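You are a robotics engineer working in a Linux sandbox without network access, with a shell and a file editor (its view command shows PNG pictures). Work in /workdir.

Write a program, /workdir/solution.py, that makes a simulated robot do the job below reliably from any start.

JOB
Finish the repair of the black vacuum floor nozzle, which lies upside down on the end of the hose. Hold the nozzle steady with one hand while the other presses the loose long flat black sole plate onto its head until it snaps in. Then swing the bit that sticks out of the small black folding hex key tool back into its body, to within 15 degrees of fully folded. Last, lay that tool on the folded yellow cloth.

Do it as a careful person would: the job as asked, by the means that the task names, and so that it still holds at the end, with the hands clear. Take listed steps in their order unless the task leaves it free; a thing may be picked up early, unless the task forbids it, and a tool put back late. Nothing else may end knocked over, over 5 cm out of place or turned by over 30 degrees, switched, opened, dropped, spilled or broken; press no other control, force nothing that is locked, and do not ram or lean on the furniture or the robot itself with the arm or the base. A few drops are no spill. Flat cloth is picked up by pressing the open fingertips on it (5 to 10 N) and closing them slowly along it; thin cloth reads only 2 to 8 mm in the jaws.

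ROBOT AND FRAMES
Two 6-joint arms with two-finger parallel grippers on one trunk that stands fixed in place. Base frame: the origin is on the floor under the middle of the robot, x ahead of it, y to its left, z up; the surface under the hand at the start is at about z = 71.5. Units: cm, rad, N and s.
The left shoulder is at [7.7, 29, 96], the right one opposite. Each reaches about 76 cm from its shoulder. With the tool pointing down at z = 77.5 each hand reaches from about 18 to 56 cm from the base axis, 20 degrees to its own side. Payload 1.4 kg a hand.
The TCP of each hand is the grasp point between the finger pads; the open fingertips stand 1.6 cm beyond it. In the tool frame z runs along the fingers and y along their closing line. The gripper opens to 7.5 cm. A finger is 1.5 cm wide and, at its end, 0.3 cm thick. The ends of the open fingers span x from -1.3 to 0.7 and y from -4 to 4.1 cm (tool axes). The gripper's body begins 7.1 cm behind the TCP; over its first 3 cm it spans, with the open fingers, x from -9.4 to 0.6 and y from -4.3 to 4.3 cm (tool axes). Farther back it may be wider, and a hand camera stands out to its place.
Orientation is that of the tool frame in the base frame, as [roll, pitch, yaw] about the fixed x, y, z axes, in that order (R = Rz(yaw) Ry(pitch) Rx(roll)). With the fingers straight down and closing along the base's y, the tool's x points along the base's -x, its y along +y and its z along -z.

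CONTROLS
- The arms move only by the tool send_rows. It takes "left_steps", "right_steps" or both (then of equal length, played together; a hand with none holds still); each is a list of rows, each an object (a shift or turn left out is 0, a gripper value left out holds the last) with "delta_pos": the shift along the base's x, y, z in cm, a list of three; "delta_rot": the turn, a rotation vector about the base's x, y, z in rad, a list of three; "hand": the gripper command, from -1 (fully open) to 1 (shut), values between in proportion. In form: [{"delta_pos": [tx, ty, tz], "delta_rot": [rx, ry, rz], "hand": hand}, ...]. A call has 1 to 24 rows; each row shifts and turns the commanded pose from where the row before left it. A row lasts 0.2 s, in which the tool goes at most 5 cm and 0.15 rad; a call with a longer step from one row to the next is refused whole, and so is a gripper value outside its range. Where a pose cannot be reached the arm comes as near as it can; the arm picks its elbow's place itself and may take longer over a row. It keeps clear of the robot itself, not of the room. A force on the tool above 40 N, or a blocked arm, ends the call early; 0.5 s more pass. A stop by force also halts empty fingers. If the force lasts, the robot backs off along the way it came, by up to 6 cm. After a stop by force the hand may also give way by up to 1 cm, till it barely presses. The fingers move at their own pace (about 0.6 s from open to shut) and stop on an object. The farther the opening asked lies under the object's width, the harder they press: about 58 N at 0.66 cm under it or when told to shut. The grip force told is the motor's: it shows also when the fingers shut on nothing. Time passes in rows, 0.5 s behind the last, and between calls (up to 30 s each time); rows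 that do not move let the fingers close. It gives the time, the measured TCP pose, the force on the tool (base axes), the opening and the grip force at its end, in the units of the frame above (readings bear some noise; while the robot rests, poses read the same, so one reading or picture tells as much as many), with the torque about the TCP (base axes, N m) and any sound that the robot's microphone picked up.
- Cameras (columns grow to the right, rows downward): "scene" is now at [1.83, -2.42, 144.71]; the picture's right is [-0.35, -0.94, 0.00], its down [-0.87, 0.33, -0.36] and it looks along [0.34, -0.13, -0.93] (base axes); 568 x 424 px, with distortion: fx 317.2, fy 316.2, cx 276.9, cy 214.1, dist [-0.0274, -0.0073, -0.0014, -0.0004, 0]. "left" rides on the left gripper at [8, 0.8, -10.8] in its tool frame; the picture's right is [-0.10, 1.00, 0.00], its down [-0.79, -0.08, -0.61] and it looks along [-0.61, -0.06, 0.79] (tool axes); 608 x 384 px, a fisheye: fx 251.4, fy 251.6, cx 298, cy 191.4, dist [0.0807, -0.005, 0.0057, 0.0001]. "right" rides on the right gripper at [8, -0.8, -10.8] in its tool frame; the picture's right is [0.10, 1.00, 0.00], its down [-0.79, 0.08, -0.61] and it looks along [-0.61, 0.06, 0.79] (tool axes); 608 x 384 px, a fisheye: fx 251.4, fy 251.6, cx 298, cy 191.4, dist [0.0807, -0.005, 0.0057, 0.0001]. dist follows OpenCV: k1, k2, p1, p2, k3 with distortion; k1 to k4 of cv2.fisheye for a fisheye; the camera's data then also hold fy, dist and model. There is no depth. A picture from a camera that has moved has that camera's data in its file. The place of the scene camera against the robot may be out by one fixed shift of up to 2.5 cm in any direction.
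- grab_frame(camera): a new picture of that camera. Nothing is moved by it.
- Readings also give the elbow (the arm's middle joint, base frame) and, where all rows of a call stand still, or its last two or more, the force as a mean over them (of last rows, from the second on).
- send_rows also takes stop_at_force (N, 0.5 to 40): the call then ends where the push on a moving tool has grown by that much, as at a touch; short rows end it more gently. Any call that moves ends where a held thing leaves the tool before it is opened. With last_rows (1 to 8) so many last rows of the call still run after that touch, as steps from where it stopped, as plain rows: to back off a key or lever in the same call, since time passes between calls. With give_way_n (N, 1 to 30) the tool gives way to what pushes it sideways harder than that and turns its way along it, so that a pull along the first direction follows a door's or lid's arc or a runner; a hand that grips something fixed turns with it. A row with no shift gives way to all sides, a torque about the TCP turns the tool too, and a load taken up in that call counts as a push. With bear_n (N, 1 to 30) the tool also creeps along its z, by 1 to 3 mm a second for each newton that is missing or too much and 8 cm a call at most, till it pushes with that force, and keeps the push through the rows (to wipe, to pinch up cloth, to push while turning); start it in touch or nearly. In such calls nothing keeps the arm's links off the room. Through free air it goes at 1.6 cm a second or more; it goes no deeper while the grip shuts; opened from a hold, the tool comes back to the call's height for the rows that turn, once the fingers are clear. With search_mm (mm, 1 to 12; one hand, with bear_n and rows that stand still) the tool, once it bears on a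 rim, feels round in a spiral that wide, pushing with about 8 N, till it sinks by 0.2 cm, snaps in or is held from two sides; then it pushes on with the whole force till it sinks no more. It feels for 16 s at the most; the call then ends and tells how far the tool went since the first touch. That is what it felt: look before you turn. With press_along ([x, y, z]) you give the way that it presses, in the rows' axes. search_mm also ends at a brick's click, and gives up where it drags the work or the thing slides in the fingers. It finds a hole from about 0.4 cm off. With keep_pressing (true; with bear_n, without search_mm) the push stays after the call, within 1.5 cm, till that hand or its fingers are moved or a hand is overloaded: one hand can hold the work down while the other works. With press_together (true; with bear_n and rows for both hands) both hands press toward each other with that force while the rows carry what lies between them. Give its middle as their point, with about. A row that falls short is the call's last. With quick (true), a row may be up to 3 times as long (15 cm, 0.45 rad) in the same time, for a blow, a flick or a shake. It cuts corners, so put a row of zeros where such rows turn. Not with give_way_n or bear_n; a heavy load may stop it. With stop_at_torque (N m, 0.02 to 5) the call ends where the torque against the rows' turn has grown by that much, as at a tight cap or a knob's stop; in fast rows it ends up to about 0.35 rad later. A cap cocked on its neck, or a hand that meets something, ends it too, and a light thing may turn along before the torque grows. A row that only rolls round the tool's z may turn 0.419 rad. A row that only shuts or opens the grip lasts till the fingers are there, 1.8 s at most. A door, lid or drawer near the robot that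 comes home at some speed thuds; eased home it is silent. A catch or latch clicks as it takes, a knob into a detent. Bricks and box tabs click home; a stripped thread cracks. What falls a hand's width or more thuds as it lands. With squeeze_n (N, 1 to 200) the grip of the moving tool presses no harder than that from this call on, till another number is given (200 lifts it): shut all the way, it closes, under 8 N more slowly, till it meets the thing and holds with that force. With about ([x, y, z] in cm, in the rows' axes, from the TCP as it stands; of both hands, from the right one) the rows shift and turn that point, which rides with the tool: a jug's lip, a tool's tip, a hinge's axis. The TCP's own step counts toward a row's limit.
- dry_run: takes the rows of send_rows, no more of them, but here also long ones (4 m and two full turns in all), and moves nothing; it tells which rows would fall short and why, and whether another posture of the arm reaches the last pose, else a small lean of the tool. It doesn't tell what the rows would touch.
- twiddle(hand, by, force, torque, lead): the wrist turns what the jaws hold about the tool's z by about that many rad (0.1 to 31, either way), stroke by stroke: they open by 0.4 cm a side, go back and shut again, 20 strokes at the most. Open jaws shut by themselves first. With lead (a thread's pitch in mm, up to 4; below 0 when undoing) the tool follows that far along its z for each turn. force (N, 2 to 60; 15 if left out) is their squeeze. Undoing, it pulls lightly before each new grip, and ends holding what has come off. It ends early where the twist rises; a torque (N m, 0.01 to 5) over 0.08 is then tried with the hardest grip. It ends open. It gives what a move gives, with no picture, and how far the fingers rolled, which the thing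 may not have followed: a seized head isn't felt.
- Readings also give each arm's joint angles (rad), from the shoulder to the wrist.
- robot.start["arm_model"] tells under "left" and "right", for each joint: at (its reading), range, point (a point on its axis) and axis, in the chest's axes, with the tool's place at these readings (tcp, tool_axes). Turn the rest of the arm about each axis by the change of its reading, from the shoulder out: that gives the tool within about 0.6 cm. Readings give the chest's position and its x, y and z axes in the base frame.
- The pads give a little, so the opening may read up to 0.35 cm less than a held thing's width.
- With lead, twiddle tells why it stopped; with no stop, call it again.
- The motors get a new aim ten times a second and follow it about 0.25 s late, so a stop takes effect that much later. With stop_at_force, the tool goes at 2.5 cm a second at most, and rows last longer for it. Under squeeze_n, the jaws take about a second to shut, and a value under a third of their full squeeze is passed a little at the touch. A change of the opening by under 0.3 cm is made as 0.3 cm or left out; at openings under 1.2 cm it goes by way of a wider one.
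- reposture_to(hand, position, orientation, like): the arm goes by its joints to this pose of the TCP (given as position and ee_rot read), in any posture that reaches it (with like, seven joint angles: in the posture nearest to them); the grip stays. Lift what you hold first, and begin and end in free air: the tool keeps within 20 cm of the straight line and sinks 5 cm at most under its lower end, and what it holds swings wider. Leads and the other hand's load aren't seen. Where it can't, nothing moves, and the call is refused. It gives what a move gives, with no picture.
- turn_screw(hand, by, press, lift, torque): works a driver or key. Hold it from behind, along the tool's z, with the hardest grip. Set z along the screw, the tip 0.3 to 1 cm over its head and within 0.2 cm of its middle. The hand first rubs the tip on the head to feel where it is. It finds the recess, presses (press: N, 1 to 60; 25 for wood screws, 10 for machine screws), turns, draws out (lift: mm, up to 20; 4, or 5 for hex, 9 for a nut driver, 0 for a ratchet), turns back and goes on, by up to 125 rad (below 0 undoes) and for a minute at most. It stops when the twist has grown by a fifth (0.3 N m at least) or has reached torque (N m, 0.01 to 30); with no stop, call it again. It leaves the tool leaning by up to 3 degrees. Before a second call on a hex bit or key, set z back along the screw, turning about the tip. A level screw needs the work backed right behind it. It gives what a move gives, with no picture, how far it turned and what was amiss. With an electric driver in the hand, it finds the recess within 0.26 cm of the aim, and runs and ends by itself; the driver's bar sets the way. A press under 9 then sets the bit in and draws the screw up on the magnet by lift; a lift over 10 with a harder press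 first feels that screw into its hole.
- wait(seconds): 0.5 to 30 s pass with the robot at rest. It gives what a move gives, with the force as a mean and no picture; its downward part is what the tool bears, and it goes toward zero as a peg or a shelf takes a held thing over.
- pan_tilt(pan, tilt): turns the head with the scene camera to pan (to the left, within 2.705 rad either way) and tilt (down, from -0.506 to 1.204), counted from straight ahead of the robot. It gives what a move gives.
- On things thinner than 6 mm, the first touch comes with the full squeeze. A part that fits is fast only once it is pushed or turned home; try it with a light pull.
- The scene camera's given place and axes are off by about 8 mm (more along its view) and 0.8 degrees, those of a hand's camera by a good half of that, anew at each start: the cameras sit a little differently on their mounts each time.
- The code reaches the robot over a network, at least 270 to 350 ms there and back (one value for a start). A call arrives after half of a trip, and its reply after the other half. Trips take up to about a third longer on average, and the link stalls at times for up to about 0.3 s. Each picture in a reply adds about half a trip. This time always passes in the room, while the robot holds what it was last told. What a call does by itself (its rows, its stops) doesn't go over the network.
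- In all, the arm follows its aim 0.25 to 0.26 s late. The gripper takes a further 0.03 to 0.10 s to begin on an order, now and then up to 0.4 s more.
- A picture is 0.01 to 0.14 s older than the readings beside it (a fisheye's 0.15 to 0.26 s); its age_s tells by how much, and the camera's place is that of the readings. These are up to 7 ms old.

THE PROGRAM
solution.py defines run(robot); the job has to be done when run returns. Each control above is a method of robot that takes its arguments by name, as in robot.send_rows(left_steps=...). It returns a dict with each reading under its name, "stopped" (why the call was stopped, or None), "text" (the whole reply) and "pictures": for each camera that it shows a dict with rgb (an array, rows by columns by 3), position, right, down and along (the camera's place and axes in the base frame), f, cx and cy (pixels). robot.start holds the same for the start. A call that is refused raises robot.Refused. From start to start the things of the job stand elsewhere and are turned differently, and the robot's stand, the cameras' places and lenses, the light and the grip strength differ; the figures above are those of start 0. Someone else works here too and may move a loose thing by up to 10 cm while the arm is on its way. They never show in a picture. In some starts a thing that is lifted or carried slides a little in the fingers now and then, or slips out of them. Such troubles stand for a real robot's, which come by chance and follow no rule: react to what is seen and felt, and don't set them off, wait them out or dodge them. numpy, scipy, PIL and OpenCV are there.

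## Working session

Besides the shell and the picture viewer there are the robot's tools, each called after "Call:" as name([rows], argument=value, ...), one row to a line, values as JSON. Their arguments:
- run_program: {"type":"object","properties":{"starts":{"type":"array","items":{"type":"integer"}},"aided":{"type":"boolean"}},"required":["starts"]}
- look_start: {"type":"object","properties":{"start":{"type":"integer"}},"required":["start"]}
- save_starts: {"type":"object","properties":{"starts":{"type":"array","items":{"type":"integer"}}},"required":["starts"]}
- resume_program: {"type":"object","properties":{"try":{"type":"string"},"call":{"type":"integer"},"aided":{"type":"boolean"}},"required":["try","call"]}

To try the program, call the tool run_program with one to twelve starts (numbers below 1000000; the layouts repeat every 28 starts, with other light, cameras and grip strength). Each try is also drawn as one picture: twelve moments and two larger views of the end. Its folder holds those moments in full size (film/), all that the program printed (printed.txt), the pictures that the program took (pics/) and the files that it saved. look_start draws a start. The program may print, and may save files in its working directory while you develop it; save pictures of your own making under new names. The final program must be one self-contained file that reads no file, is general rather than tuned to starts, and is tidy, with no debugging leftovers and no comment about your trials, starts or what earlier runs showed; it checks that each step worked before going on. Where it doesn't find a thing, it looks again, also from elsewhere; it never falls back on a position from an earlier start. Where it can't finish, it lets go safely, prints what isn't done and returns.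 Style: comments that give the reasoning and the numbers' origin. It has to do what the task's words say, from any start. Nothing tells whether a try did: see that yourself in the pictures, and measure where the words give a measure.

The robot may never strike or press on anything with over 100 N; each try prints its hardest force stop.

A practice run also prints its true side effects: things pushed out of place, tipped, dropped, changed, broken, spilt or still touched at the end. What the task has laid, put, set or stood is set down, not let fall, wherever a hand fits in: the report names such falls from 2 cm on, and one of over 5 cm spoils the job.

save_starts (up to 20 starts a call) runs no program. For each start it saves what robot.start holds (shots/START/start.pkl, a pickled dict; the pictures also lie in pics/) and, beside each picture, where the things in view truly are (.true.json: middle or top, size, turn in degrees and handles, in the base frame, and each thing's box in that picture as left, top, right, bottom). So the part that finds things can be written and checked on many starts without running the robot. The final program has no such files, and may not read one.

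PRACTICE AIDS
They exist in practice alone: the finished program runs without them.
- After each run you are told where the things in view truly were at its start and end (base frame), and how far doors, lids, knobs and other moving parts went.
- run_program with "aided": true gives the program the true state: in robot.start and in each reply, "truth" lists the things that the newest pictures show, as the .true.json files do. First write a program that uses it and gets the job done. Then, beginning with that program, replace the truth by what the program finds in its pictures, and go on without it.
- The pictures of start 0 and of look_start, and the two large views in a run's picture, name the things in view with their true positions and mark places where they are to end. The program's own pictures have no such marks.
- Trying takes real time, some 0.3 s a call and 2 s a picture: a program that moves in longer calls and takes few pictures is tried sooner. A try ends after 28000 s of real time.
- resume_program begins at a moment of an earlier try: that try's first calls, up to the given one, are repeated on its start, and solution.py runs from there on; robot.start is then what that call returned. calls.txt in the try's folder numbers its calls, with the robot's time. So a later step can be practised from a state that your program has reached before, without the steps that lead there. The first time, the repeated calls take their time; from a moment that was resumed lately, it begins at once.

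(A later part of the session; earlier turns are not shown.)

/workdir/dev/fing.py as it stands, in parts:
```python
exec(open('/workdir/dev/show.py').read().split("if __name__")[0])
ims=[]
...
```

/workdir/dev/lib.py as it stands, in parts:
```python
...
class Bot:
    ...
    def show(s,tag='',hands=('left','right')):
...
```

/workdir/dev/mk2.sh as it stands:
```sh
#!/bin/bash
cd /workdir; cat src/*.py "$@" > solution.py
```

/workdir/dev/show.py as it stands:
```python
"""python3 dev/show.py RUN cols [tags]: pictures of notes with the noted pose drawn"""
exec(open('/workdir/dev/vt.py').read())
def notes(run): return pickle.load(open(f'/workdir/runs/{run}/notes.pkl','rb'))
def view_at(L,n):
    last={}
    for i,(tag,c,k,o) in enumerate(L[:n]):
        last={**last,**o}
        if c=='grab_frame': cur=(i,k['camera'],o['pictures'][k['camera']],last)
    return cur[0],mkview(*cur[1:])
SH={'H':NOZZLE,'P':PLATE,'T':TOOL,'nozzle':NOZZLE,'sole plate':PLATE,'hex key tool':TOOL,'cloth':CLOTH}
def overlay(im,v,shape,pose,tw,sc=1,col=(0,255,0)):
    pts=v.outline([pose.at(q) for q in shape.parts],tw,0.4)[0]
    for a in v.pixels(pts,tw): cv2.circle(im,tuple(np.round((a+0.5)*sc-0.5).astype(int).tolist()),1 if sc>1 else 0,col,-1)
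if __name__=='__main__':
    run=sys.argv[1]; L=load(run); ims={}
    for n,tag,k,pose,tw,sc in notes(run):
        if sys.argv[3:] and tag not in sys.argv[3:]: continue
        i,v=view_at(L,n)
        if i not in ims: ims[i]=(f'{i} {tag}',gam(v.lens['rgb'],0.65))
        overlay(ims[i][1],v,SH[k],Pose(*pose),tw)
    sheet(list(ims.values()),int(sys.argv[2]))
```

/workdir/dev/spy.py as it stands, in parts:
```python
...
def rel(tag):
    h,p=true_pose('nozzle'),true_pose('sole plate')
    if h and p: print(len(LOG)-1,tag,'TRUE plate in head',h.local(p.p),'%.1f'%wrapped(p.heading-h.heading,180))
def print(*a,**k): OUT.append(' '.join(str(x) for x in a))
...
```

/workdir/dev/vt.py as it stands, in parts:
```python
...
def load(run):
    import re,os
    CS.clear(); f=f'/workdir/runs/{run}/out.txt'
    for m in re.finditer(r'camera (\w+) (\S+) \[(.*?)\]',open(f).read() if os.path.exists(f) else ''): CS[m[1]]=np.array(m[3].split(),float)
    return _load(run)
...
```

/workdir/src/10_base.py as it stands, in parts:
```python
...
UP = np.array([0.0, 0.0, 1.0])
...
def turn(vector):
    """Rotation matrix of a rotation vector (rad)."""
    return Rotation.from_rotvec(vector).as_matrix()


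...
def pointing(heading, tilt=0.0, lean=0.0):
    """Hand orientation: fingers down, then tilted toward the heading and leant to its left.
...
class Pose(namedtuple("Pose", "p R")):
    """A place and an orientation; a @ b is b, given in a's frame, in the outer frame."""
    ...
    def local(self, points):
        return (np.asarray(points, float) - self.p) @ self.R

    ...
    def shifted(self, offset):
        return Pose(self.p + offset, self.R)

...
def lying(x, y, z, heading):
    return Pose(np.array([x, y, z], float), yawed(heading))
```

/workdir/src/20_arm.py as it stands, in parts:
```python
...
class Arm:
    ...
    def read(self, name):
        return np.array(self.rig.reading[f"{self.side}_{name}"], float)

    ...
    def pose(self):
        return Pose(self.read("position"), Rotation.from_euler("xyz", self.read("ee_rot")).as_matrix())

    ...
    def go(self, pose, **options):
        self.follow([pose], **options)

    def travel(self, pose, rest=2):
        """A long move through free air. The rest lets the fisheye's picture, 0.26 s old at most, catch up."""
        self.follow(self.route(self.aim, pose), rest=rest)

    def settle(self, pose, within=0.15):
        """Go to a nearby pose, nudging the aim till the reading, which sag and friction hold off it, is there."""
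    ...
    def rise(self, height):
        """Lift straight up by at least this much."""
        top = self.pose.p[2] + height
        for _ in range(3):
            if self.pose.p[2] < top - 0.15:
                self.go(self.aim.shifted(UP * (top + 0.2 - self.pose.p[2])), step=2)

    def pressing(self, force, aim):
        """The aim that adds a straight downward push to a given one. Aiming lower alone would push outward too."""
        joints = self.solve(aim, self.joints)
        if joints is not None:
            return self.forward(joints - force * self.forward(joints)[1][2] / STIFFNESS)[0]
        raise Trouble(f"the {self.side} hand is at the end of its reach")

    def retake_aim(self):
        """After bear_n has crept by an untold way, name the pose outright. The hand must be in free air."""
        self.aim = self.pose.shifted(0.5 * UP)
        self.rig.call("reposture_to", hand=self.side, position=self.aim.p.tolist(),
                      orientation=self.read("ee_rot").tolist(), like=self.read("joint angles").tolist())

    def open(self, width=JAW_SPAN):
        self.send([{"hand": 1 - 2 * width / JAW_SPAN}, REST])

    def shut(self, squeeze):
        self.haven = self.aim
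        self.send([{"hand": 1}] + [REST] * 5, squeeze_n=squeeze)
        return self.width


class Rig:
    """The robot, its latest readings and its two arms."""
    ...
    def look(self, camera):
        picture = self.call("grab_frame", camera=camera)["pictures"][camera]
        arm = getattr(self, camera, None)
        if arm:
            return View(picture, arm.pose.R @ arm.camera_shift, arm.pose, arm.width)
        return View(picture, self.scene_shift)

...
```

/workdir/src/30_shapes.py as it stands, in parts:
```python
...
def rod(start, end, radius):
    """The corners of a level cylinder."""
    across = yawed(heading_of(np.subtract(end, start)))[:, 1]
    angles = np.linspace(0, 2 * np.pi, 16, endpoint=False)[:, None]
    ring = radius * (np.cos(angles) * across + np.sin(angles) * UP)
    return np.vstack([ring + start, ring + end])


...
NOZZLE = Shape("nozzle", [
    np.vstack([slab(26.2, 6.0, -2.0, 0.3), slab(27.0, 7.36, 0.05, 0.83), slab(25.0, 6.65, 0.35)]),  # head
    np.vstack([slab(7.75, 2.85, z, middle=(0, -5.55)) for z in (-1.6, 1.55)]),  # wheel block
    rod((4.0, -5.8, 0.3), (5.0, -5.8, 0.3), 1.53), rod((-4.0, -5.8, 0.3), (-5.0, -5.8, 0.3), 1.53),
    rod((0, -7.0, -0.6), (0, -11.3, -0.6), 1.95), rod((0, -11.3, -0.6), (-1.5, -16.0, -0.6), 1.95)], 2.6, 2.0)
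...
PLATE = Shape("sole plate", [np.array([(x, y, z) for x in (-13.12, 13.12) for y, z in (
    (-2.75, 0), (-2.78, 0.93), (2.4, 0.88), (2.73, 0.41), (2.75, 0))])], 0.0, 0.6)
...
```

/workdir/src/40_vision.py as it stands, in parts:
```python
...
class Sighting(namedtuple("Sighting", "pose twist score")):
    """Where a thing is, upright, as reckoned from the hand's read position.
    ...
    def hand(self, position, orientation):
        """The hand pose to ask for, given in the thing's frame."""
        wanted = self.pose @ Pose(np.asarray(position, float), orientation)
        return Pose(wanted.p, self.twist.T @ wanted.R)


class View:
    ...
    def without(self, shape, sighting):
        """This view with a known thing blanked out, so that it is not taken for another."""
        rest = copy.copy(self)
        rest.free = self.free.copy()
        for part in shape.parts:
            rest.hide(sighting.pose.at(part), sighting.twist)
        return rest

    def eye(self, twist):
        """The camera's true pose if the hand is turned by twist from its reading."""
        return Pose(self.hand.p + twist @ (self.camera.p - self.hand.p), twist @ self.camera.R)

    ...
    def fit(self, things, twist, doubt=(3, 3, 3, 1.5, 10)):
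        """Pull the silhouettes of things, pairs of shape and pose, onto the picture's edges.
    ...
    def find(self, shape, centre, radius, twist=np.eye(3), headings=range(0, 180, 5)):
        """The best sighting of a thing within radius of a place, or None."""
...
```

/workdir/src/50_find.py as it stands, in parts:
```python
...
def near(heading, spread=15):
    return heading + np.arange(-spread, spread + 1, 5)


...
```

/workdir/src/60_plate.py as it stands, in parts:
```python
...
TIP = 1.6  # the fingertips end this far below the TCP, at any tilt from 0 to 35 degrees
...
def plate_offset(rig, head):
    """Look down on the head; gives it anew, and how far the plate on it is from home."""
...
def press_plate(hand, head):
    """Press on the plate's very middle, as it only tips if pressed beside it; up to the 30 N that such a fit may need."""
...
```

View /workdir/view/a.png

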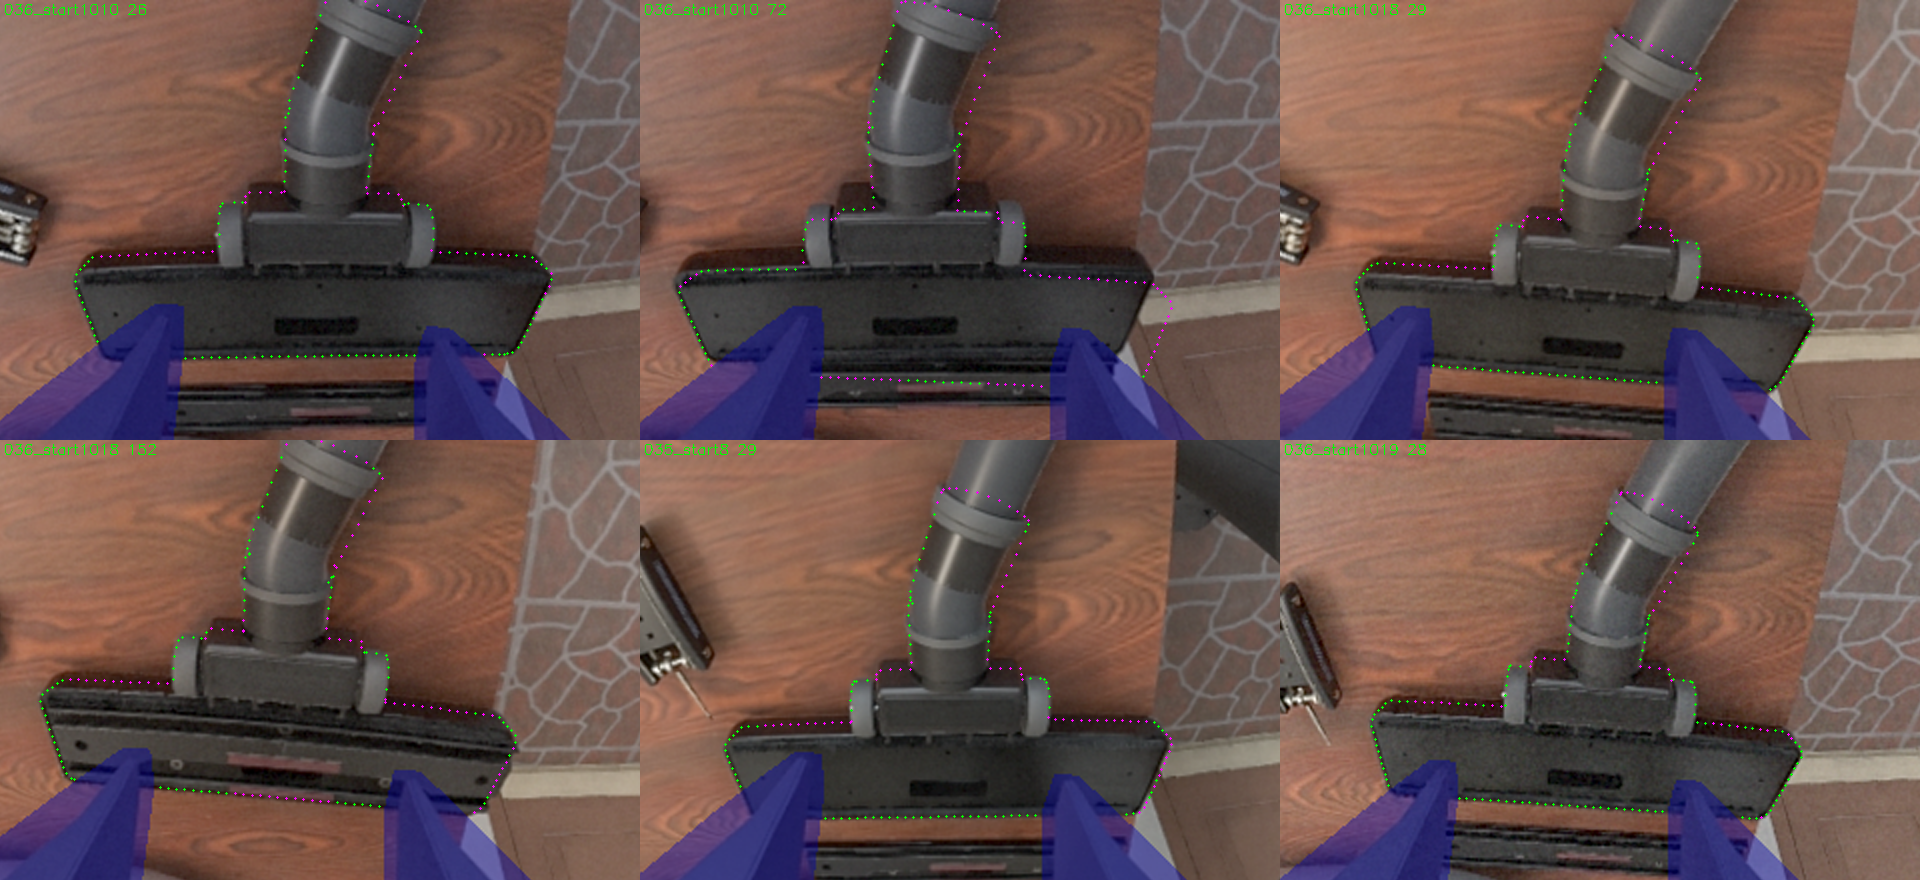

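```bash
cd /workdir; cat > /tmp/n.py <<'E'
exec(open('/workdir/dev/show.py').read().split("if __name__")[0])
import itertools
def mk(r1,r2,a,b): return NOZZLE._replace(parts=NOZZLE.parts[:4]+[rod((0,-7.0,-0.6),(0,-11.3,-0.6),r1),rod((a,-11.3,-0.6),(b,-15.5,-0.6),r2)])
views=[]
for run in [r.split('/')[-1] for r in sorted(glob.glob('runs/03[56]_*'))]:
    L=load(run); nn=[x for x in notes(run) if x[1]=='neck'][0]
    j,v=view_at(L,nn[0]); views.append((v,Pose(*nn[3]),nn[4]))
for p in [(1.95,1.95,0,-1.36),(1.85,1.75,0.1,-1.2),(1.85,1.8,0.15,-1.2),(1.8,1.75,0.15,-1.1),(1.85,1.7,0.2,-1.2),(1.85,1.75,0.2,-1.3)]:
    S_=mk(*p); sc=[v.fit([(S_,po)],tw)[0].score for v,po,tw in views]; print(p,np.round(np.mean(sc),3),np.round(min(sc),2))
N2=mk(1.85,1.75,0.1,-1.2)
run='036_start1010'; L=load(run)
H=lying(57.0,4.2,73.7,-51); P0=H@lying(-1.8,9.6,-2.6,0)
for i in (72,90,104):
    j,v=view_at(L,i+1); out=[]
    f=v.find(N2,H.p,12,np.eye(3),near(-55,30)); print(i,'plain',f and (round(f.score,2),H.local(f.pose.p).round(1)))
    for dx,dy in itertools.product((-2,0,2),(-2.5,-1.2,0,1.2,2.5)):
        f=v.without(PLATE,Sighting(P0@lying(dx,dy,0,0),np.eye(3),0)).find(N2,H.p,12,np.eye(3),near(-55,30))
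        out.append('%.2f/%.1f'%(f.score,np.linalg.norm(H.local(f.pose.p))) if f else '--')
    print(out)
E
python3 /tmp/n.py
```

```text
(1.95, 1.95, 0, -1.36) 0.632 0.55
(1.85, 1.75, 0.1, -1.2) 0.628 0.54
(1.85, 1.8, 0.15, -1.2) 0.633 0.53
(1.8, 1.75, 0.15, -1.1) 0.622 0.56
(1.85, 1.7, 0.2, -1.2) 0.639 0.55
(1.85, 1.75, 0.2, -1.3) 0.634 0.54
72 plain None
['0.58/0.4', '0.58/0.4', '0.56/0.4', '0.49/0.4', '0.49/0.4', '0.58/0.4', '0.59/0.4', '0.55/0.4', '0.48/0.5', '0.49/0.4', '0.59/0.5', '0.58/0.5', '0.57/0.4', '0.50/0.5', '0.48/0.4']
90 plain None
['0.57/0.3', '0.56/0.3', '0.56/0.4', '0.47/0.3', '0.47/0.3', '0.58/0.3', '0.56/0.3', '0.56/0.4', '0.47/0.3', '0.47/0.3', '0.57/0.3', '0.57/0.3', '0.54/0.3', '0.46/0.3', '0.47/0.3']
104 plain (np.float64(0.49), array([0. , 0.2, 0.1]))
['0.62/0.3', '0.64/0.3', '0.59/0.3', '0.51/0.3', '0.51/0.3', '0.61/0.3', '0.63/0.3', '0.60/0.3', '0.52/0.3', '0.51/0.3', '0.62/0.3', '0.62/0.3', '0.59/0.3', '0.51/0.3', '0.50/0.3']
```

```bash
cd /workdir; cat > dev/r3.py <<'E'

def dev_run(robot):
    rig=Rig(robot); hand=rig.left
    hand.camera_shift=np.array([-0.32,-0.06,-0.36])
    hand.retake_aim()
    hand.twist=turn(np.radians([0.6,1.0,0.4]))
    head=Sighting(lying(53.81,6.52,74.19,-53.9),hand.twist,1)
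    head,(along,near_end,middle)=plate_offset(rig,head)
    grip=Pose(np.array([-6,0,TIP]),pointing(0,20))
    for k in range(3):
        across=(near_end+middle)/2
        hand.travel(head.hand(grip.p+(along,across,2.5),grip.R),rest=0)
        hand.settle(head.hand(grip.p+(along,across,0.5),grip.R),within=0.1)
        print('at',head.pose.local(hand.pose.p),hand.read('force'))
        print('width',hand.shut(30),head.pose.local(hand.pose.p),hand.read('force'))
        rig.look('left'); rel('gripped')
        hand.rise(0.6)
        rig.look('left'); rel('lifted')
        hand.settle(head.hand(grip.p+(0.05,0.1,0.9),grip.R),within=0.08)
        print('at',head.pose.local(hand.pose.p),hand.read('force'))
        rig.look('left'); rel('moved')
        hand.open(6.3); hand.rise(3)
        head,(along,near_end,middle)=plate_offset(rig,head)
    press_plate(hand,head)
    plate_offset(rig,head)
E
dev/mk2.sh dev/spy.py dev/r3.py
```

```text
(no output)
```

Call:
resume_program(try="036_start1018", call=105, aided=true)

```text
start 1018: the program ran to its end; ended at 291 s after 106 calls; force stops 0; side effects: floor nozzle is still touched; picture: runs/037_start1018/film.png
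truly, at the start (base frame, cm): vacuum floor nozzle middle [45.2, 2.1, 73.5], turned 105.0 degrees; nozzle head middle [53.7, 6.5, 72.8], turned to 0.0 degrees (shut -14.0, open 14.0); fold-out cross-head bit middle [59.4, -19.1, 72.5], turned to 178.0 degrees (shut 0.0, open 180.0); folding hex key tool middle [58.9, -13.8, 72.6], turned -172.0 degrees; folded cleaning cloth middle [39.6, -24.0, 72.5], turned -135.0 degrees; vacuum hose handle middle [30.8, -9.4, 73.4], turned 105.0 degrees; plastic chip middle [15.2, -22.7, 71.6], turned -165.0 degrees; steel parts dish middle [44.2, -40.7, 72.3], turned -131.0 degrees; six millimetre hex key middle [58.0, -11.8, 72.7], turned to 0.0 degrees (shut 0.0, open 180.0); far nozzle wheel middle [51.4, -0.5, 74.4], turned to 0.0 degrees (shut 0.0, open 360.0); five millimetre hex key middle [58.9, -11.7, 72.7], turned to 0.0 degrees (shut 0.0, open 180.0); near nozzle wheel middle [46.4, 6.9, 74.4], turned to 0.0 degrees (shut 0.0, open 360.0)
truly, at the end (base frame, cm): vacuum floor nozzle middle [45.3, 2.5, 73.5], turned 105.0 degrees; nozzle head middle [53.8, 6.9, 72.8], turned to -0.0 degrees (shut -14.0, open 14.0); fold-out cross-head bit middle [59.4, -19.1, 72.5], turned to 178.0 degrees (shut 0.0, open 180.0); folding hex key tool middle [58.9, -13.8, 72.6], turned -172.0 degrees; folded cleaning cloth middle [39.6, -24.0, 72.5], turned -135.0 degrees; near nozzle wheel middle [46.5, 7.3, 74.4], turned to 0.3 degrees (shut 0.0, open 360.0); nozzle sole plate middle [53.2, 7.5, 74.4], turned -135.0 degrees; far nozzle wheel middle [51.5, -0.1, 74.4], turned to 0.3 degrees (shut 0.0, open 360.0); vacuum hose handle middle [30.9, -9.1, 73.4], turned 106.0 degrees; six millimetre hex key middle [58.0, -11.8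, 72.7], turned to 0.0 degrees (shut 0.0, open 180.0); five millimetre hex key middle [58.9, -11.7, 72.7], turned to 0.0 degrees (shut 0.0, open 180.0); hand vacuum dust cup middle [75.1, 10.9, 76.8], turned -140.0 degrees; clear-handled screwdriver middle [76.3, 17.2, 72.0], turned -144.0 degrees; grit crumb middle [57.8, -27.0, 71.7], turned 153.0 degrees; grit crumb middle [55.8, -28.4, 71.8], turned 16.0 degrees; dust cup release button middle [78.7, 2.6, 82.6], slid to -0.0 (shut 0.0, open 0.3)
truly, parts that move: nozzle head turns from -14 (shut) to 14 (open) degrees: 0 at the start, -0.6 to 0.2 on the way, -0 at the end; fold-out cross-head bit turns from 0 (shut) to 180 (open) degrees: 178 at the start, 178 to 178 on the way, 178 at the end; six millimetre hex key turns from 0 (shut) to 180 (open) degrees: 0 at the start, 0 to 0 on the way, 0 at the end; far nozzle wheel turns from 0 (shut) to 360 (open) degrees: 0 at the start, 0 to 0.3 on the way, 0.3 at the end; five millimetre hex key turns from 0 (shut) to 180 (open) degrees: 0 at the start, 0 to 0 on the way, 0 at the end; near nozzle wheel turns from 0 (shut) to 360 (open) degrees: 0 at the start, 0 to 0.3 on the way, 0.3 at the end; hand vacuum switch turns from -11 (shut) to 11 (open) degrees: -11 at the start, -11 to -11 on the way, -11 at the end; dust cup release button slides from 0 (shut) to 3 (open) mm: -0 at the start, -0 to -0 on the way, -0 at the end
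```

```bash
cd /workdir; cat runs/037_start1018/out.txt | cut -c1-200
```

```text
4 top nozzle 0.87 [53.83  6.54 74.17] -53.9 tw [-0.5  1.1  0.4] err [0.34 0.05 0.07] 2.0
4 top TRUE plate in head [-0.5  -0.02 -0.2 ] -0.0
   marks [-0.45  1.15] 0.9 [-12.1  -0.2] 0.86
   offset [-0.35 -0.03 -0.1 ]
at [-6.2   0.01  2.46] [-0.6 -0.4  8.7]
width 5.34 [-6.08 -0.02  2.45] [-1.1  1.   7.6]
14 gripped TRUE plate in head [-0.47  0.2  -0.2 ] -0.0
18 lifted TRUE plate in head [-0.61  0.17 -0.2 ] -0.0
at [-6.05  0.08  2.55] [ 1.2 -1.2  3.9]
26 moved TRUE plate in head [-0.55  0.25 -0.2 ] -0.0
32 top nozzle 0.84 [53.76  6.29 74.04] -54.3 tw [0.2 1.  0.4] err [ 0.51 -0.15 -0.06] 1.7
32 top TRUE plate in head [-0.55  0.25 -0.2 ] -0.0
   marks [-0.4   1.45] 0.87 [-12.1  -0.1] 0.83
   offset [-0.35  0.07  0.2 ]
at [-6.07  0.23  2.6 ] [-4.5  0.3  7.5]
width 5.34 [-6.03  0.35  2.62] [0.6 0.1 6.8]
42 gripped TRUE plate in head [-0.55  0.25 -0.2 ] -0.0
46 lifted TRUE plate in head [-0.61  0.17 -0.1 ] -0.0
at [-6.    0.02  2.66] [-1.7  1.3  5.9]
54 moved TRUE plate in head [-0.61  0.17 -0.1 ] -0.0
60 top nozzle 0.75 [53.87  6.28 74.11] -54.4 tw [0.1 1.  0.5] err [ 0.61 -0.21  0.01] 1.6
60 top TRUE plate in head [-0.69 -0.13 -0.2 ] -0.0
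   marks [-0.8   1.05] 0.92 [-12.4  -0.4] 0.84
   offset [-0.65 -0.23 -0.2 ]
at [-6.44 -0.11  2.51] [0.2 0.  7.1]
width 5.34 [-6.37 -0.04  2.49] [ 2.  -0.3  7.7]
70 gripped TRUE plate in head [-0.69 -0.13 -0.2 ] -0.0
74 lifted TRUE plate in head [-0.69 -0.13 -0.2 ] -0.0
at [-6.04  0.05  2.58] [-1.7  1.5  5.1]
82 moved TRUE plate in head [-0.53  0.11 -0.2 ] -0.0
88 top nozzle 0.78 [53.99  6.31 74.09] -54.7 tw [0.1 1.1 0.5] err [ 0.51 -0.11 -0.01] 1.3
88 top TRUE plate in head [-0.56 -0.11 -0.2 ] -0.0
   marks [-0.45  1.05] 0.91 [-12.1  -0.4] 0.87
   offset [-0.35 -0.23 -0.2 ]
   touch at [-14.77 -10.29   0.04]
   press [-0.68 -0.22  2.36] [-0.4  0.9 21.2] 
   bear [-0.69  0.35 -0.64] [-0.91 -0.32  2.17] [ 1.2 -1.7 23.5] 
   bear [-0.69  0.35 -0.64] [-0.97 -0.36  2.13] [ 1.  -0.6 26.6] 
   bear [-0.69  0.35 -0.64] [-1.06 -0.38  2.03] [ 2.3 -0.8 28.6] 
106 top nozzle 0.72 [54.09  6.59 74.12] -54.3 tw [0.1 1.1 0.4] err [0.42 0.06 0.02] 1.6
106 top TRUE plate in head [-0.83 -0.16 -0.2 ] -0.0
   marks [-0.9   1.05] 0.92 [-12.45  -0.4 ] 0.85
   offset [-0.7  -0.23 -0.2 ]
```

```bash
cd /workdir; cat > /tmp/t.py <<'E'
exec(open('/workdir/dev/vt.py').read())
for run in sys.argv[1:]:
    L=load(run); last=None; print(run)
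    for i,(tag,c,k,o) in enumerate(L):
        t=o.get('truth')
        if not t or c!='grab_frame' or k['camera']!='left': continue
        t=t['things'] if isinstance(t,dict) else t
        d={x['name']:x for x in t}
        if 'nozzle sole plate' in d and 'nozzle head' in d and d['nozzle sole plate']['centre'][2]>74:
            p,h=d['nozzle sole plate'],d['nozzle head']
            if last is None: print(p,h)
            last=1
            print(i,tag[:22],p['centre'],p['yaw'],p.get('tilt'),p['size'],'|',h['centre'],h.get('now'),np.round(h['axis'],3))
E
python3 /tmp/t.py 036_start1018 033_start6 037_start1018 2>&1 | cut -c1-700 | head -50
```

```text
036_start1018
{'name': 'nozzle sole plate', 'centre': [60.2, 13.6, 75.1], 'size': [10.4, 26.8, 1.0], 'yaw': -135.0, 'tilt': 1, 'foot_top_z': [74.3, 75.9]} {'name': 'nozzle head', 'centre': [53.6, 6.8, 72.8], 'moves': 'turns', 'axis': [0.56, -0.83, 0.0], 'pivot': [49.8, 4.2, 73.5], 'now': -0.0, 'shut_open': [-14.0, 14.0]}
56 place_plate<fit_plate [60.2, 13.6, 75.1] -135.0 1 [10.4, 26.8, 1.0] | [53.6, 6.8, 72.8] -0.0 [ 0.56 -0.83  0.  ]
71 plate_offset<fit_plate [53.4, 7.0, 74.6] -135.0 0 [10.4, 26.8, 1.0] | [53.6, 6.8, 72.8] -0.0 [ 0.56 -0.83  0.  ]
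89 plate_offset<fit_plate [53.1, 7.4, 74.4] -135.0 0 [10.4, 26.8, 1.0] | [53.6, 6.8, 72.8] -0.0 [ 0.56 -0.83  0.  ]
105 plate_offset<fit_plate [53.3, 7.2, 74.4] -135.0 0 [10.4, 26.8, 1.0] | [53.6, 6.8, 72.8] -0.0 [ 0.56 -0.83  0.  ]
135 survey<fit_plate [53.2, 7.2, 74.4] -135.0 0 [10.4, 26.8, 1.0] | [53.6, 6.8, 72.8] -0.0 [ 0.56 -0.83  0.  ]
141 survey<fit_plate [53.2, 7.2, 74.4] -135.0 0 [10.4, 26.8, 1.0] | [53.6, 6.8, 72.8] -0.0 [ 0.56 -0.83  0.  ]
160 fit_plate<run [53.2, 7.3, 74.4] -135.0 0 [10.4, 26.8, 1.0] | [53.6, 6.9, 72.8] -0.0 [ 0.56 -0.83  0.  ]
163 plate_offset<fit_plate [53.2, 7.3, 74.4] -135.0 0 [10.4, 26.8, 1.0] | [53.6, 6.9, 72.8] -0.0 [ 0.56 -0.83  0.  ]
179 survey<fit_plate [53.2, 7.3, 74.4] -135.0 0 [10.4, 26.8, 1.0] | [53.6, 6.9, 72.8] -0.0 [ 0.56 -0.83  0.  ]
185 survey<fit_plate [53.2, 7.3, 74.4] -135.0 0 [10.4, 26.8, 1.0] | [53.6, 6.9, 72.8] -0.0 [ 0.56 -0.83  0.  ]
204 fit_plate<run [53.1, 7.4, 74.4] -135.0 0 [10.4, 26.8, 1.0] | [53.5, 7.1, 72.8] -0.0 [ 0.56 -0.83  0.  ]
207 plate_offset<fit_plate [53.1, 7.4, 74.4] -135.0 0 [10.4, 26.8, 1.0] | [53.5, 7.1, 72.8] -0.0 [ 0.56 -0.83  0.  ]
224 survey<fit_plate [53.1, 7.4, 74.4] -135.0 0 [10.4, 26.8, 1.0] | [53.5, 7.1, 72.8] -0.0 [ 0.56 -0.83  0.  ]
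230 survey<fit_plate [53.1, 7.4, 74.4] -135.0 0 [10.4, 26.8, 1.0] | [53.5, 7.1, 72.8] -0.0 [ 0.56 -0.83  0.  ]
248 fit_plate<run [53.1, 7.6, 74.4] -135.0 0 [10.4, 26.8, 1.0] | [53.4, 7.3, 72.8] -0.0 [ 0.57 -0.82  0.  ]
251 plate_offset<fit_plate [53.1, 7.6, 74.4] -135.0 0 [10.4, 26.8, 1.0] | [53.4, 7.3, 72.8] -0.0 [ 0.57 -0.82  0.  ]
267 survey<fit_plate [53.1, 7.6, 74.4] -135.0 0 [10.4, 26.8, 1.0] | [53.4, 7.3, 72.8] -0.0 [ 0.57 -0.82  0.  ]
273 survey<fit_plate [53.1, 7.6, 74.4] -135.0 0 [10.4, 26.8, 1.0] | [53.4, 7.3, 72.8] -0.0 [ 0.57 -0.82  0.  ]
292 fit_plate<run [53.0, 7.8, 74.4] -134.0 0 [10.4, 26.8, 1.0] | [53.3, 7.4, 72.8] -0.0 [ 0.57 -0.82  0.  ]
295 plate_offset<fit_plate [53.0, 7.8, 74.4] -134.0 0 [10.4, 26.8, 1.0] | [53.3, 7.4, 72.8] -0.0 [ 0.57 -0.82  0.  ]
311 survey<fit_plate [53.0, 7.8, 74.4] -134.0 0 [10.4, 26.8, 1.0] | [53.3, 7.4, 72.8] -0.0 [ 0.57 -0.82  0.  ]
317 survey<fit_plate [53.0, 7.8, 74.4] -134.0 0 [10.4, 26.8, 1.0] | [53.3, 7.4, 72.8] -0.0 [ 0.57 -0.82  0.  ]
336 fit_plate<run [53.0, 7.9, 74.4] -134.0 0 [10.4, 26.8, 1.0] | [53.3, 7.5, 72.8] -0.0 [ 0.57 -0.82  0.  ]
339 plate_offset<fit_plate [53.0, 7.9, 74.4] -134.0 0 [10.4, 26.8, 1.0] | [53.3, 7.5, 72.8] -0.0 [ 0.57 -0.82  0.  ]
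355 survey<fit_plate [53.0, 7.9, 74.4] -134.0 0 [10.4, 26.8, 1.0] | [53.3, 7.5, 72.8] -0.0 [ 0.57 -0.82  0.  ]
361 survey<fit_plate [53.0, 7.9, 74.4] -134.0 0 [10.4, 26.8, 1.0] | [53.3, 7.5, 72.8] -0.0 [ 0.57 -0.82  0.  ]
380 fit_plate<run [52.9, 8.0, 74.4] -134.0 0 [10.4, 26.8, 1.0] | [53.2, 7.7, 72.8] -0.0 [ 0.57 -0.82  0.  ]
383 plate_offset<fit_plate [52.9, 8.0, 74.4] -134.0 0 [10.4, 26.8, 1.0] | [53.2, 7.7, 72.8] -0.0 [ 0.57 -0.82  0.  ]
399 survey<fit_plate [52.9, 8.0, 74.4] -134.0 0 [10.4, 26.8, 1.0] | [53.2, 7.7, 72.8] -0.0 [ 0.57 -0.82  0.  ]
405 survey<fit_plate [52.9, 8.0, 74.4] -134.0 0 [10.4, 26.8, 1.0] | [53.2, 7.7, 72.8] -0.0 [ 0.57 -0.82  0.  ]
423 fit_plate<run [52.8, 8.1, 74.4] -134.0 0 [10.4, 26.8, 1.0] | [53.2, 7.8, 72.8] -0.0 [ 0.57 -0.82  0.  ]
426 plate_offset<fit_plate [52.8, 8.1, 74.4] -134.0 0 [10.4, 26.8, 1.0] | [53.2, 7.8, 72.8] -0.0 [ 0.57 -0.82  0.  ]
442 survey<fit_plate [52.9, 8.1, 74.4] -134.0 0 [10.4, 26.8, 1.0] | [53.2, 7.8, 72.8] -0.0 [ 0.57 -0.82  0.  ]
448 survey<fit_plate [52.9, 8.1, 74.4] -134.0 0 [10.4, 26.8, 1.0] | [53.2, 7.8, 72.8] -0.0 [ 0.57 -0.82  0.  ]
467 fit_plate<run [52.8, 8.2, 74.4] -134.0 0 [10.4, 26.8, 1.0] | [53.1, 7.9, 72.8] -0.0 [ 0.57 -0.82  0.  ]
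470 plate_offset<fit_plate [52.8, 8.2, 74.4] -134.0 0 [10.4, 26.8, 1.0] | [53.1, 7.9, 72.8] -0.0 [ 0.57 -0.82  0.  ]
486 survey<fit_plate [52.8, 8.2, 74.4] -134.0 0 [10.4, 26.8, 1.0] | [53.1, 7.9, 72.8] -0.0 [ 0.57 -0.82  0.  ]
492 survey<fit_plate [52.8, 8.2, 74.4] -134.0 0 [10.4, 26.8, 1.0] | [53.1, 7.9, 72.8] -0.0 [ 0.57 -0.82  0.  ]
510 fit_plate<run [52.7, 8.4, 74.4] -134.0 0 [10.4, 26.8, 1.0] | [53.1, 8.1, 72.8] -0.0 [ 0.58 -0.82  0.  ]
513 plate_offset<fit_plate [52.7, 8.4, 74.4] -134.0 0 [10.4, 26.8, 1.0] | [53.1, 8.1, 72.8] -0.0 [ 0.58 -0.82  0.  ]
033_start6
{'name': 'nozzle sole plate', 'centre': [64.2, 10.1, 75.5], 'size': [10.4, 26.8, 1.0], 'yaw': -136.0, 'tilt': 1, 'foot_top_z': [74.7, 76.2]} {'name': 'nozzle head', 'centre': [56.8, 4.6, 72.8], 'moves': 'turns', 'axis': [0.56, -0.83, 0.0], 'pivot': [53.0, 2.0, 73.5], 'now': 0.0, 'shut_open': [-14.0, 14.0]}
41 place_plate<fit_plate [64.2, 10.1, 75.5] -136.0 1 [10.4, 26.8, 1.0] | [56.8, 4.6, 72.8] 0.0 [ 0.56 -0.83  0.  ]
54 plate_offset<fit_plate [56.6, 4.8, 74.4] -135.0 0 [10.4, 26.8, 1.0] | [56.8, 4.6, 72.8] 0.0 [ 0.56 -0.83  0.  ]
74 plate_offset<fit_plate [57.0, 4.7, 74.4] -135.0 0 [10.4, 26.8, 1.0] | [56.8, 4.6, 72.8] 0.1 [ 0.56 -0.83  0.  ]
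90 plate_offset<fit_plate [56.9, 4.6, 74.5] -135.0 0 [10.4, 26.8, 1.0] | [56.9, 4.6, 72.8] 0.1 [ 0.56 -0.83  0.  ]
037_start1018
{'name': 'nozzle sole plate', 'centre': [53.3, 7.2, 74.4], 'size': [10.4, 26.8, 1.0], 'yaw': -135.0, 'tilt': 0, 'foot_top_z': [73.9, 74.9]} {'name': 'nozzle head', 'centre': [53.6, 6.8, 72.8], 'moves': 'turns', 'axis': [0.56, -0.83, 0.0], 'pivot': [49.8, 4.3, 73.5], 'now': -0.0, 'shut_open': [-14.0, 14.0]}
```

```bash
cd /workdir; cat > dev/r3.py <<'E'

def dev_run(robot):
    rig=Rig(robot); hand=rig.left
    hand.camera_shift=np.array([-0.32,-0.06,-0.36])
    hand.retake_aim()
    hand.twist=turn(np.radians([0.6,1.0,0.4]))
    head=Sighting(lying(53.81,6.52,74.19,-53.9),hand.twist,1)
    head,(along,near_end,middle)=plate_offset(rig,head)
    grip=Pose(np.array([-6,0,TIP]),pointing(0,20))
    def rel2(t): rig.look('left'); rel(t); print('     tilt',TRUTH['nozzle sole plate']['tilt'],head.pose.local(hand.pose.p),hand.read('force'),hand.width)
    for k in range(3):
        across=(near_end+middle)/2
        hand.travel(head.hand(grip.p+(along,across,2.5),grip.R),rest=0)
        hand.settle(head.hand(grip.p+(along,across,1.2),grip.R),within=0.12)
        hand.go(hand.pressing(4,hand.aim.shifted(-0.85*UP)),step=1)
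        hand.shut(50)
        rel2('gripped')
        at=hand.pose
        hand.rise(1.5)
        rel2('lifted')
        goal=at.shifted(head.pose.R@(0.1-along,0.05-across,0))
        hand.settle(goal.shifted(1.2*UP),within=0.15)
        hand.settle(goal.shifted(0.5*UP),within=0.08)
        rel2('moved')
        hand.open(6.3); hand.rise(3)
        head,(along,near_end,middle)=plate_offset(rig,head)
    press_plate(hand,head)
    plate_offset(rig,head)
E
dev/mk2.sh dev/spy.py dev/r3.py
```

```text
(no output)
```

Call:
resume_program(try="036_start1018", call=105, aided=true)

```text
start 1018: the program ran to its end; ended at 297 s after 112 calls; force stops 0; side effects: floor nozzle is still touched; picture: runs/038_start1018/film.png
truly, at the start (base frame, cm): vacuum floor nozzle middle [45.2, 2.1, 73.5], turned 105.0 degrees; nozzle head middle [53.7, 6.5, 72.8], turned to 0.0 degrees (shut -14.0, open 14.0); fold-out cross-head bit middle [59.4, -19.1, 72.5], turned to 178.0 degrees (shut 0.0, open 180.0); folding hex key tool middle [58.9, -13.8, 72.6], turned -172.0 degrees; folded cleaning cloth middle [39.6, -24.0, 72.5], turned -135.0 degrees; vacuum hose handle middle [30.8, -9.4, 73.4], turned 105.0 degrees; plastic chip middle [15.2, -22.7, 71.6], turned -165.0 degrees; steel parts dish middle [44.2, -40.7, 72.3], turned -131.0 degrees; six millimetre hex key middle [58.0, -11.8, 72.7], turned to 0.0 degrees (shut 0.0, open 180.0); far nozzle wheel middle [51.4, -0.5, 74.4], turned to 0.0 degrees (shut 0.0, open 360.0); five millimetre hex key middle [58.9, -11.7, 72.7], turned to 0.0 degrees (shut 0.0, open 180.0); near nozzle wheel middle [46.4, 6.9, 74.4], turned to 0.0 degrees (shut 0.0, open 360.0)
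truly, at the end (base frame, cm): vacuum floor nozzle middle [45.2, 2.5, 73.5], turned 105.0 degrees; nozzle head middle [53.6, 6.9, 72.8], turned to -0.0 degrees (shut -14.0, open 14.0); fold-out cross-head bit middle [59.4, -19.1, 72.5], turned to 178.0 degrees (shut 0.0, open 180.0); folding hex key tool middle [58.9, -13.8, 72.6], turned -172.0 degrees; folded cleaning cloth middle [39.6, -24.0, 72.5], turned -135.0 degrees; near nozzle wheel middle [46.3, 7.3, 74.4], turned to -0.0 degrees (shut 0.0, open 360.0); nozzle sole plate middle [53.7, 6.9, 74.5], turned -135.0 degrees; far nozzle wheel middle [51.3, 0.0, 74.4], turned to -0.0 degrees (shut 0.0, open 360.0); vacuum hose handle middle [30.8, -9.1, 73.4], turned 106.0 degrees; five millimetre hex key middle [58.9, -11.7, 72.7], turned to 0.0 degrees (shut 0.0, open 180.0); hand vacuum dust cup middle [75.1, 10.9, 76.8], turned -140.0 degrees; clear-handled screwdriver middle [76.3, 17.2, 72.0], turned -144.0 degrees; grit crumb middle [57.8, -27.0, 71.7], turned 153.0 degrees; grit crumb middle [55.8, -28.4, 71.8], turned 16.0 degrees; dust cup release button middle [78.7, 2.6, 82.6], slid to -0.0 (shut 0.0, open 0.3); grit crumb middle [59.2, -28.7, 71.8], turned -118.0 degrees
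truly, parts that move: nozzle head turns from -14 (shut) to 14 (open) degrees: 0 at the start, -0.1 to 0.7 on the way, -0 at the end; fold-out cross-head bit turns from 0 (shut) to 180 (open) degrees: 178 at the start, 178 to 178 on the way, 178 at the end; six millimetre hex key turns from 0 (shut) to 180 (open) degrees: 0 at the start, 0 to 0 on the way, 0 at the end; far nozzle wheel turns from 0 (shut) to 360 (open) degrees: 0 at the start, -0.1 to 0 on the way, -0 at the end; five millimetre hex key turns from 0 (shut) to 180 (open) degrees: 0 at the start, 0 to 0 on the way, 0 at the end; near nozzle wheel turns from 0 (shut) to 360 (open) degrees: 0 at the start, -0.1 to 0 on the way, -0 at the end; dust cup release button slides from 0 (shut) to 3 (open) mm: -0 at the start, -0 to -0 on the way, -0 at the end; hand vacuum switch turns from -11 (shut) to 11 (open) degrees: -11 at the start, -11 to -11 on the way, -11 at the end
```

```bash
cd /workdir; cat runs/038_start1018/out.txt | cut -c1-200 | grep -v marks
```

```text
4 top nozzle 0.89 [53.86  6.56 74.18] -53.9 tw [-0.4  1.1  0.4] err [0.34 0.08 0.08] 2.1
4 top TRUE plate in head [-0.5  -0.02 -0.2 ] -0.0
   offset [-0.35 -0.08 -0.1 ]
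14 gripped TRUE plate in head [-0.5  -0.02 -0.2 ] -0.0
     tilt 0 [-6.43 -0.23  2.47] [-1.5  0.7  6.2] 5.34
18 lifted TRUE plate in head [-1.83 -0.21  0.8 ] 1.0
     tilt 3 [-7.57 -0.43  3.88] [ 1.5  0.1 -3.2] 5.34
29 moved TRUE plate in head [-0.08  0.06  0.  ] -0.0
     tilt 0 [-5.99 -0.09  2.84] [ 1.2 -0.1 -2.6] 5.34
34 top nozzle 0.91 [53.76  6.2  74.09] -54.2 tw [-0.6  1.   0.4] err [ 0.67 -0.26 -0.01] 1.8
34 top TRUE plate in head [-0.08  0.06  0.  ] -0.0
   offset [ 0.05  0.07 -0.  ]
40 gripped TRUE plate in head [ 0.   0.  -0.1] 1.0
     tilt 0 [-6.03  0.04  2.61] [ 2.4 -1.   5.5] 5.34
44 lifted TRUE plate in head [-1.58 -0.38  0.9 ] 1.0
     tilt 3 [-7.46 -0.4   4.04] [ 0.2 -0.5 -2.7] 5.34
58 moved TRUE plate in head [0.17 0.25 0.4 ] 1.0
     tilt 1 [-5.83  0.18  3.13] [0.6 1.1 0.1] 5.34
64 top nozzle 0.91 [53.71  6.2  74.11] -54.1 tw [-0.8  1.   0.4] err [ 0.65 -0.3   0.01] 1.9
64 top TRUE plate in head [0.19 0.11 0.  ] -0.0
   offset [0.25 0.02 0.1 ]
74 gripped TRUE plate in head [ 0.28  0.05 -0.1 ] -0.0
     tilt 1 [-5.72  0.16  2.53] [-3.   1.6  7.9] 5.34
78 lifted TRUE plate in head [-1.25 -0.24  0.6 ] 1.0
     tilt 3 [-6.95 -0.22  3.68] [ 1.3  0.2 -3.5] 5.34
92 moved TRUE plate in head [0.06 0.08 0.2 ] -0.0
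     tilt 1 [-5.79  0.18  2.95] [ 1.8 -0.6  0.8] 5.34
98 top nozzle 0.88 [53.78  6.17 74.13] -54.3 tw [-0.9  1.   0.4] err [ 0.7  -0.25  0.03] 1.7
98 top TRUE plate in head [0. 0. 0.] -0.0
   offset [ 0.   -0.08 -0.05]
   touch at [-14.69 -10.4   -0.29]
104 !! ['press_plate', 'dev_run'] snap None
   press [-0.59 -0.26  2.35] [-0.9  0.2 21.5] snap
112 top nozzle 0.91 [53.9   6.43 74.12] -54.0 tw [-1.   1.1  0.4] err [ 0.55 -0.01  0.02] 2.0
112 top TRUE plate in head [ 0.06  0.08 -0.1 ] -0.0
   offset [ 0.   -0.03 -0.  ]
```

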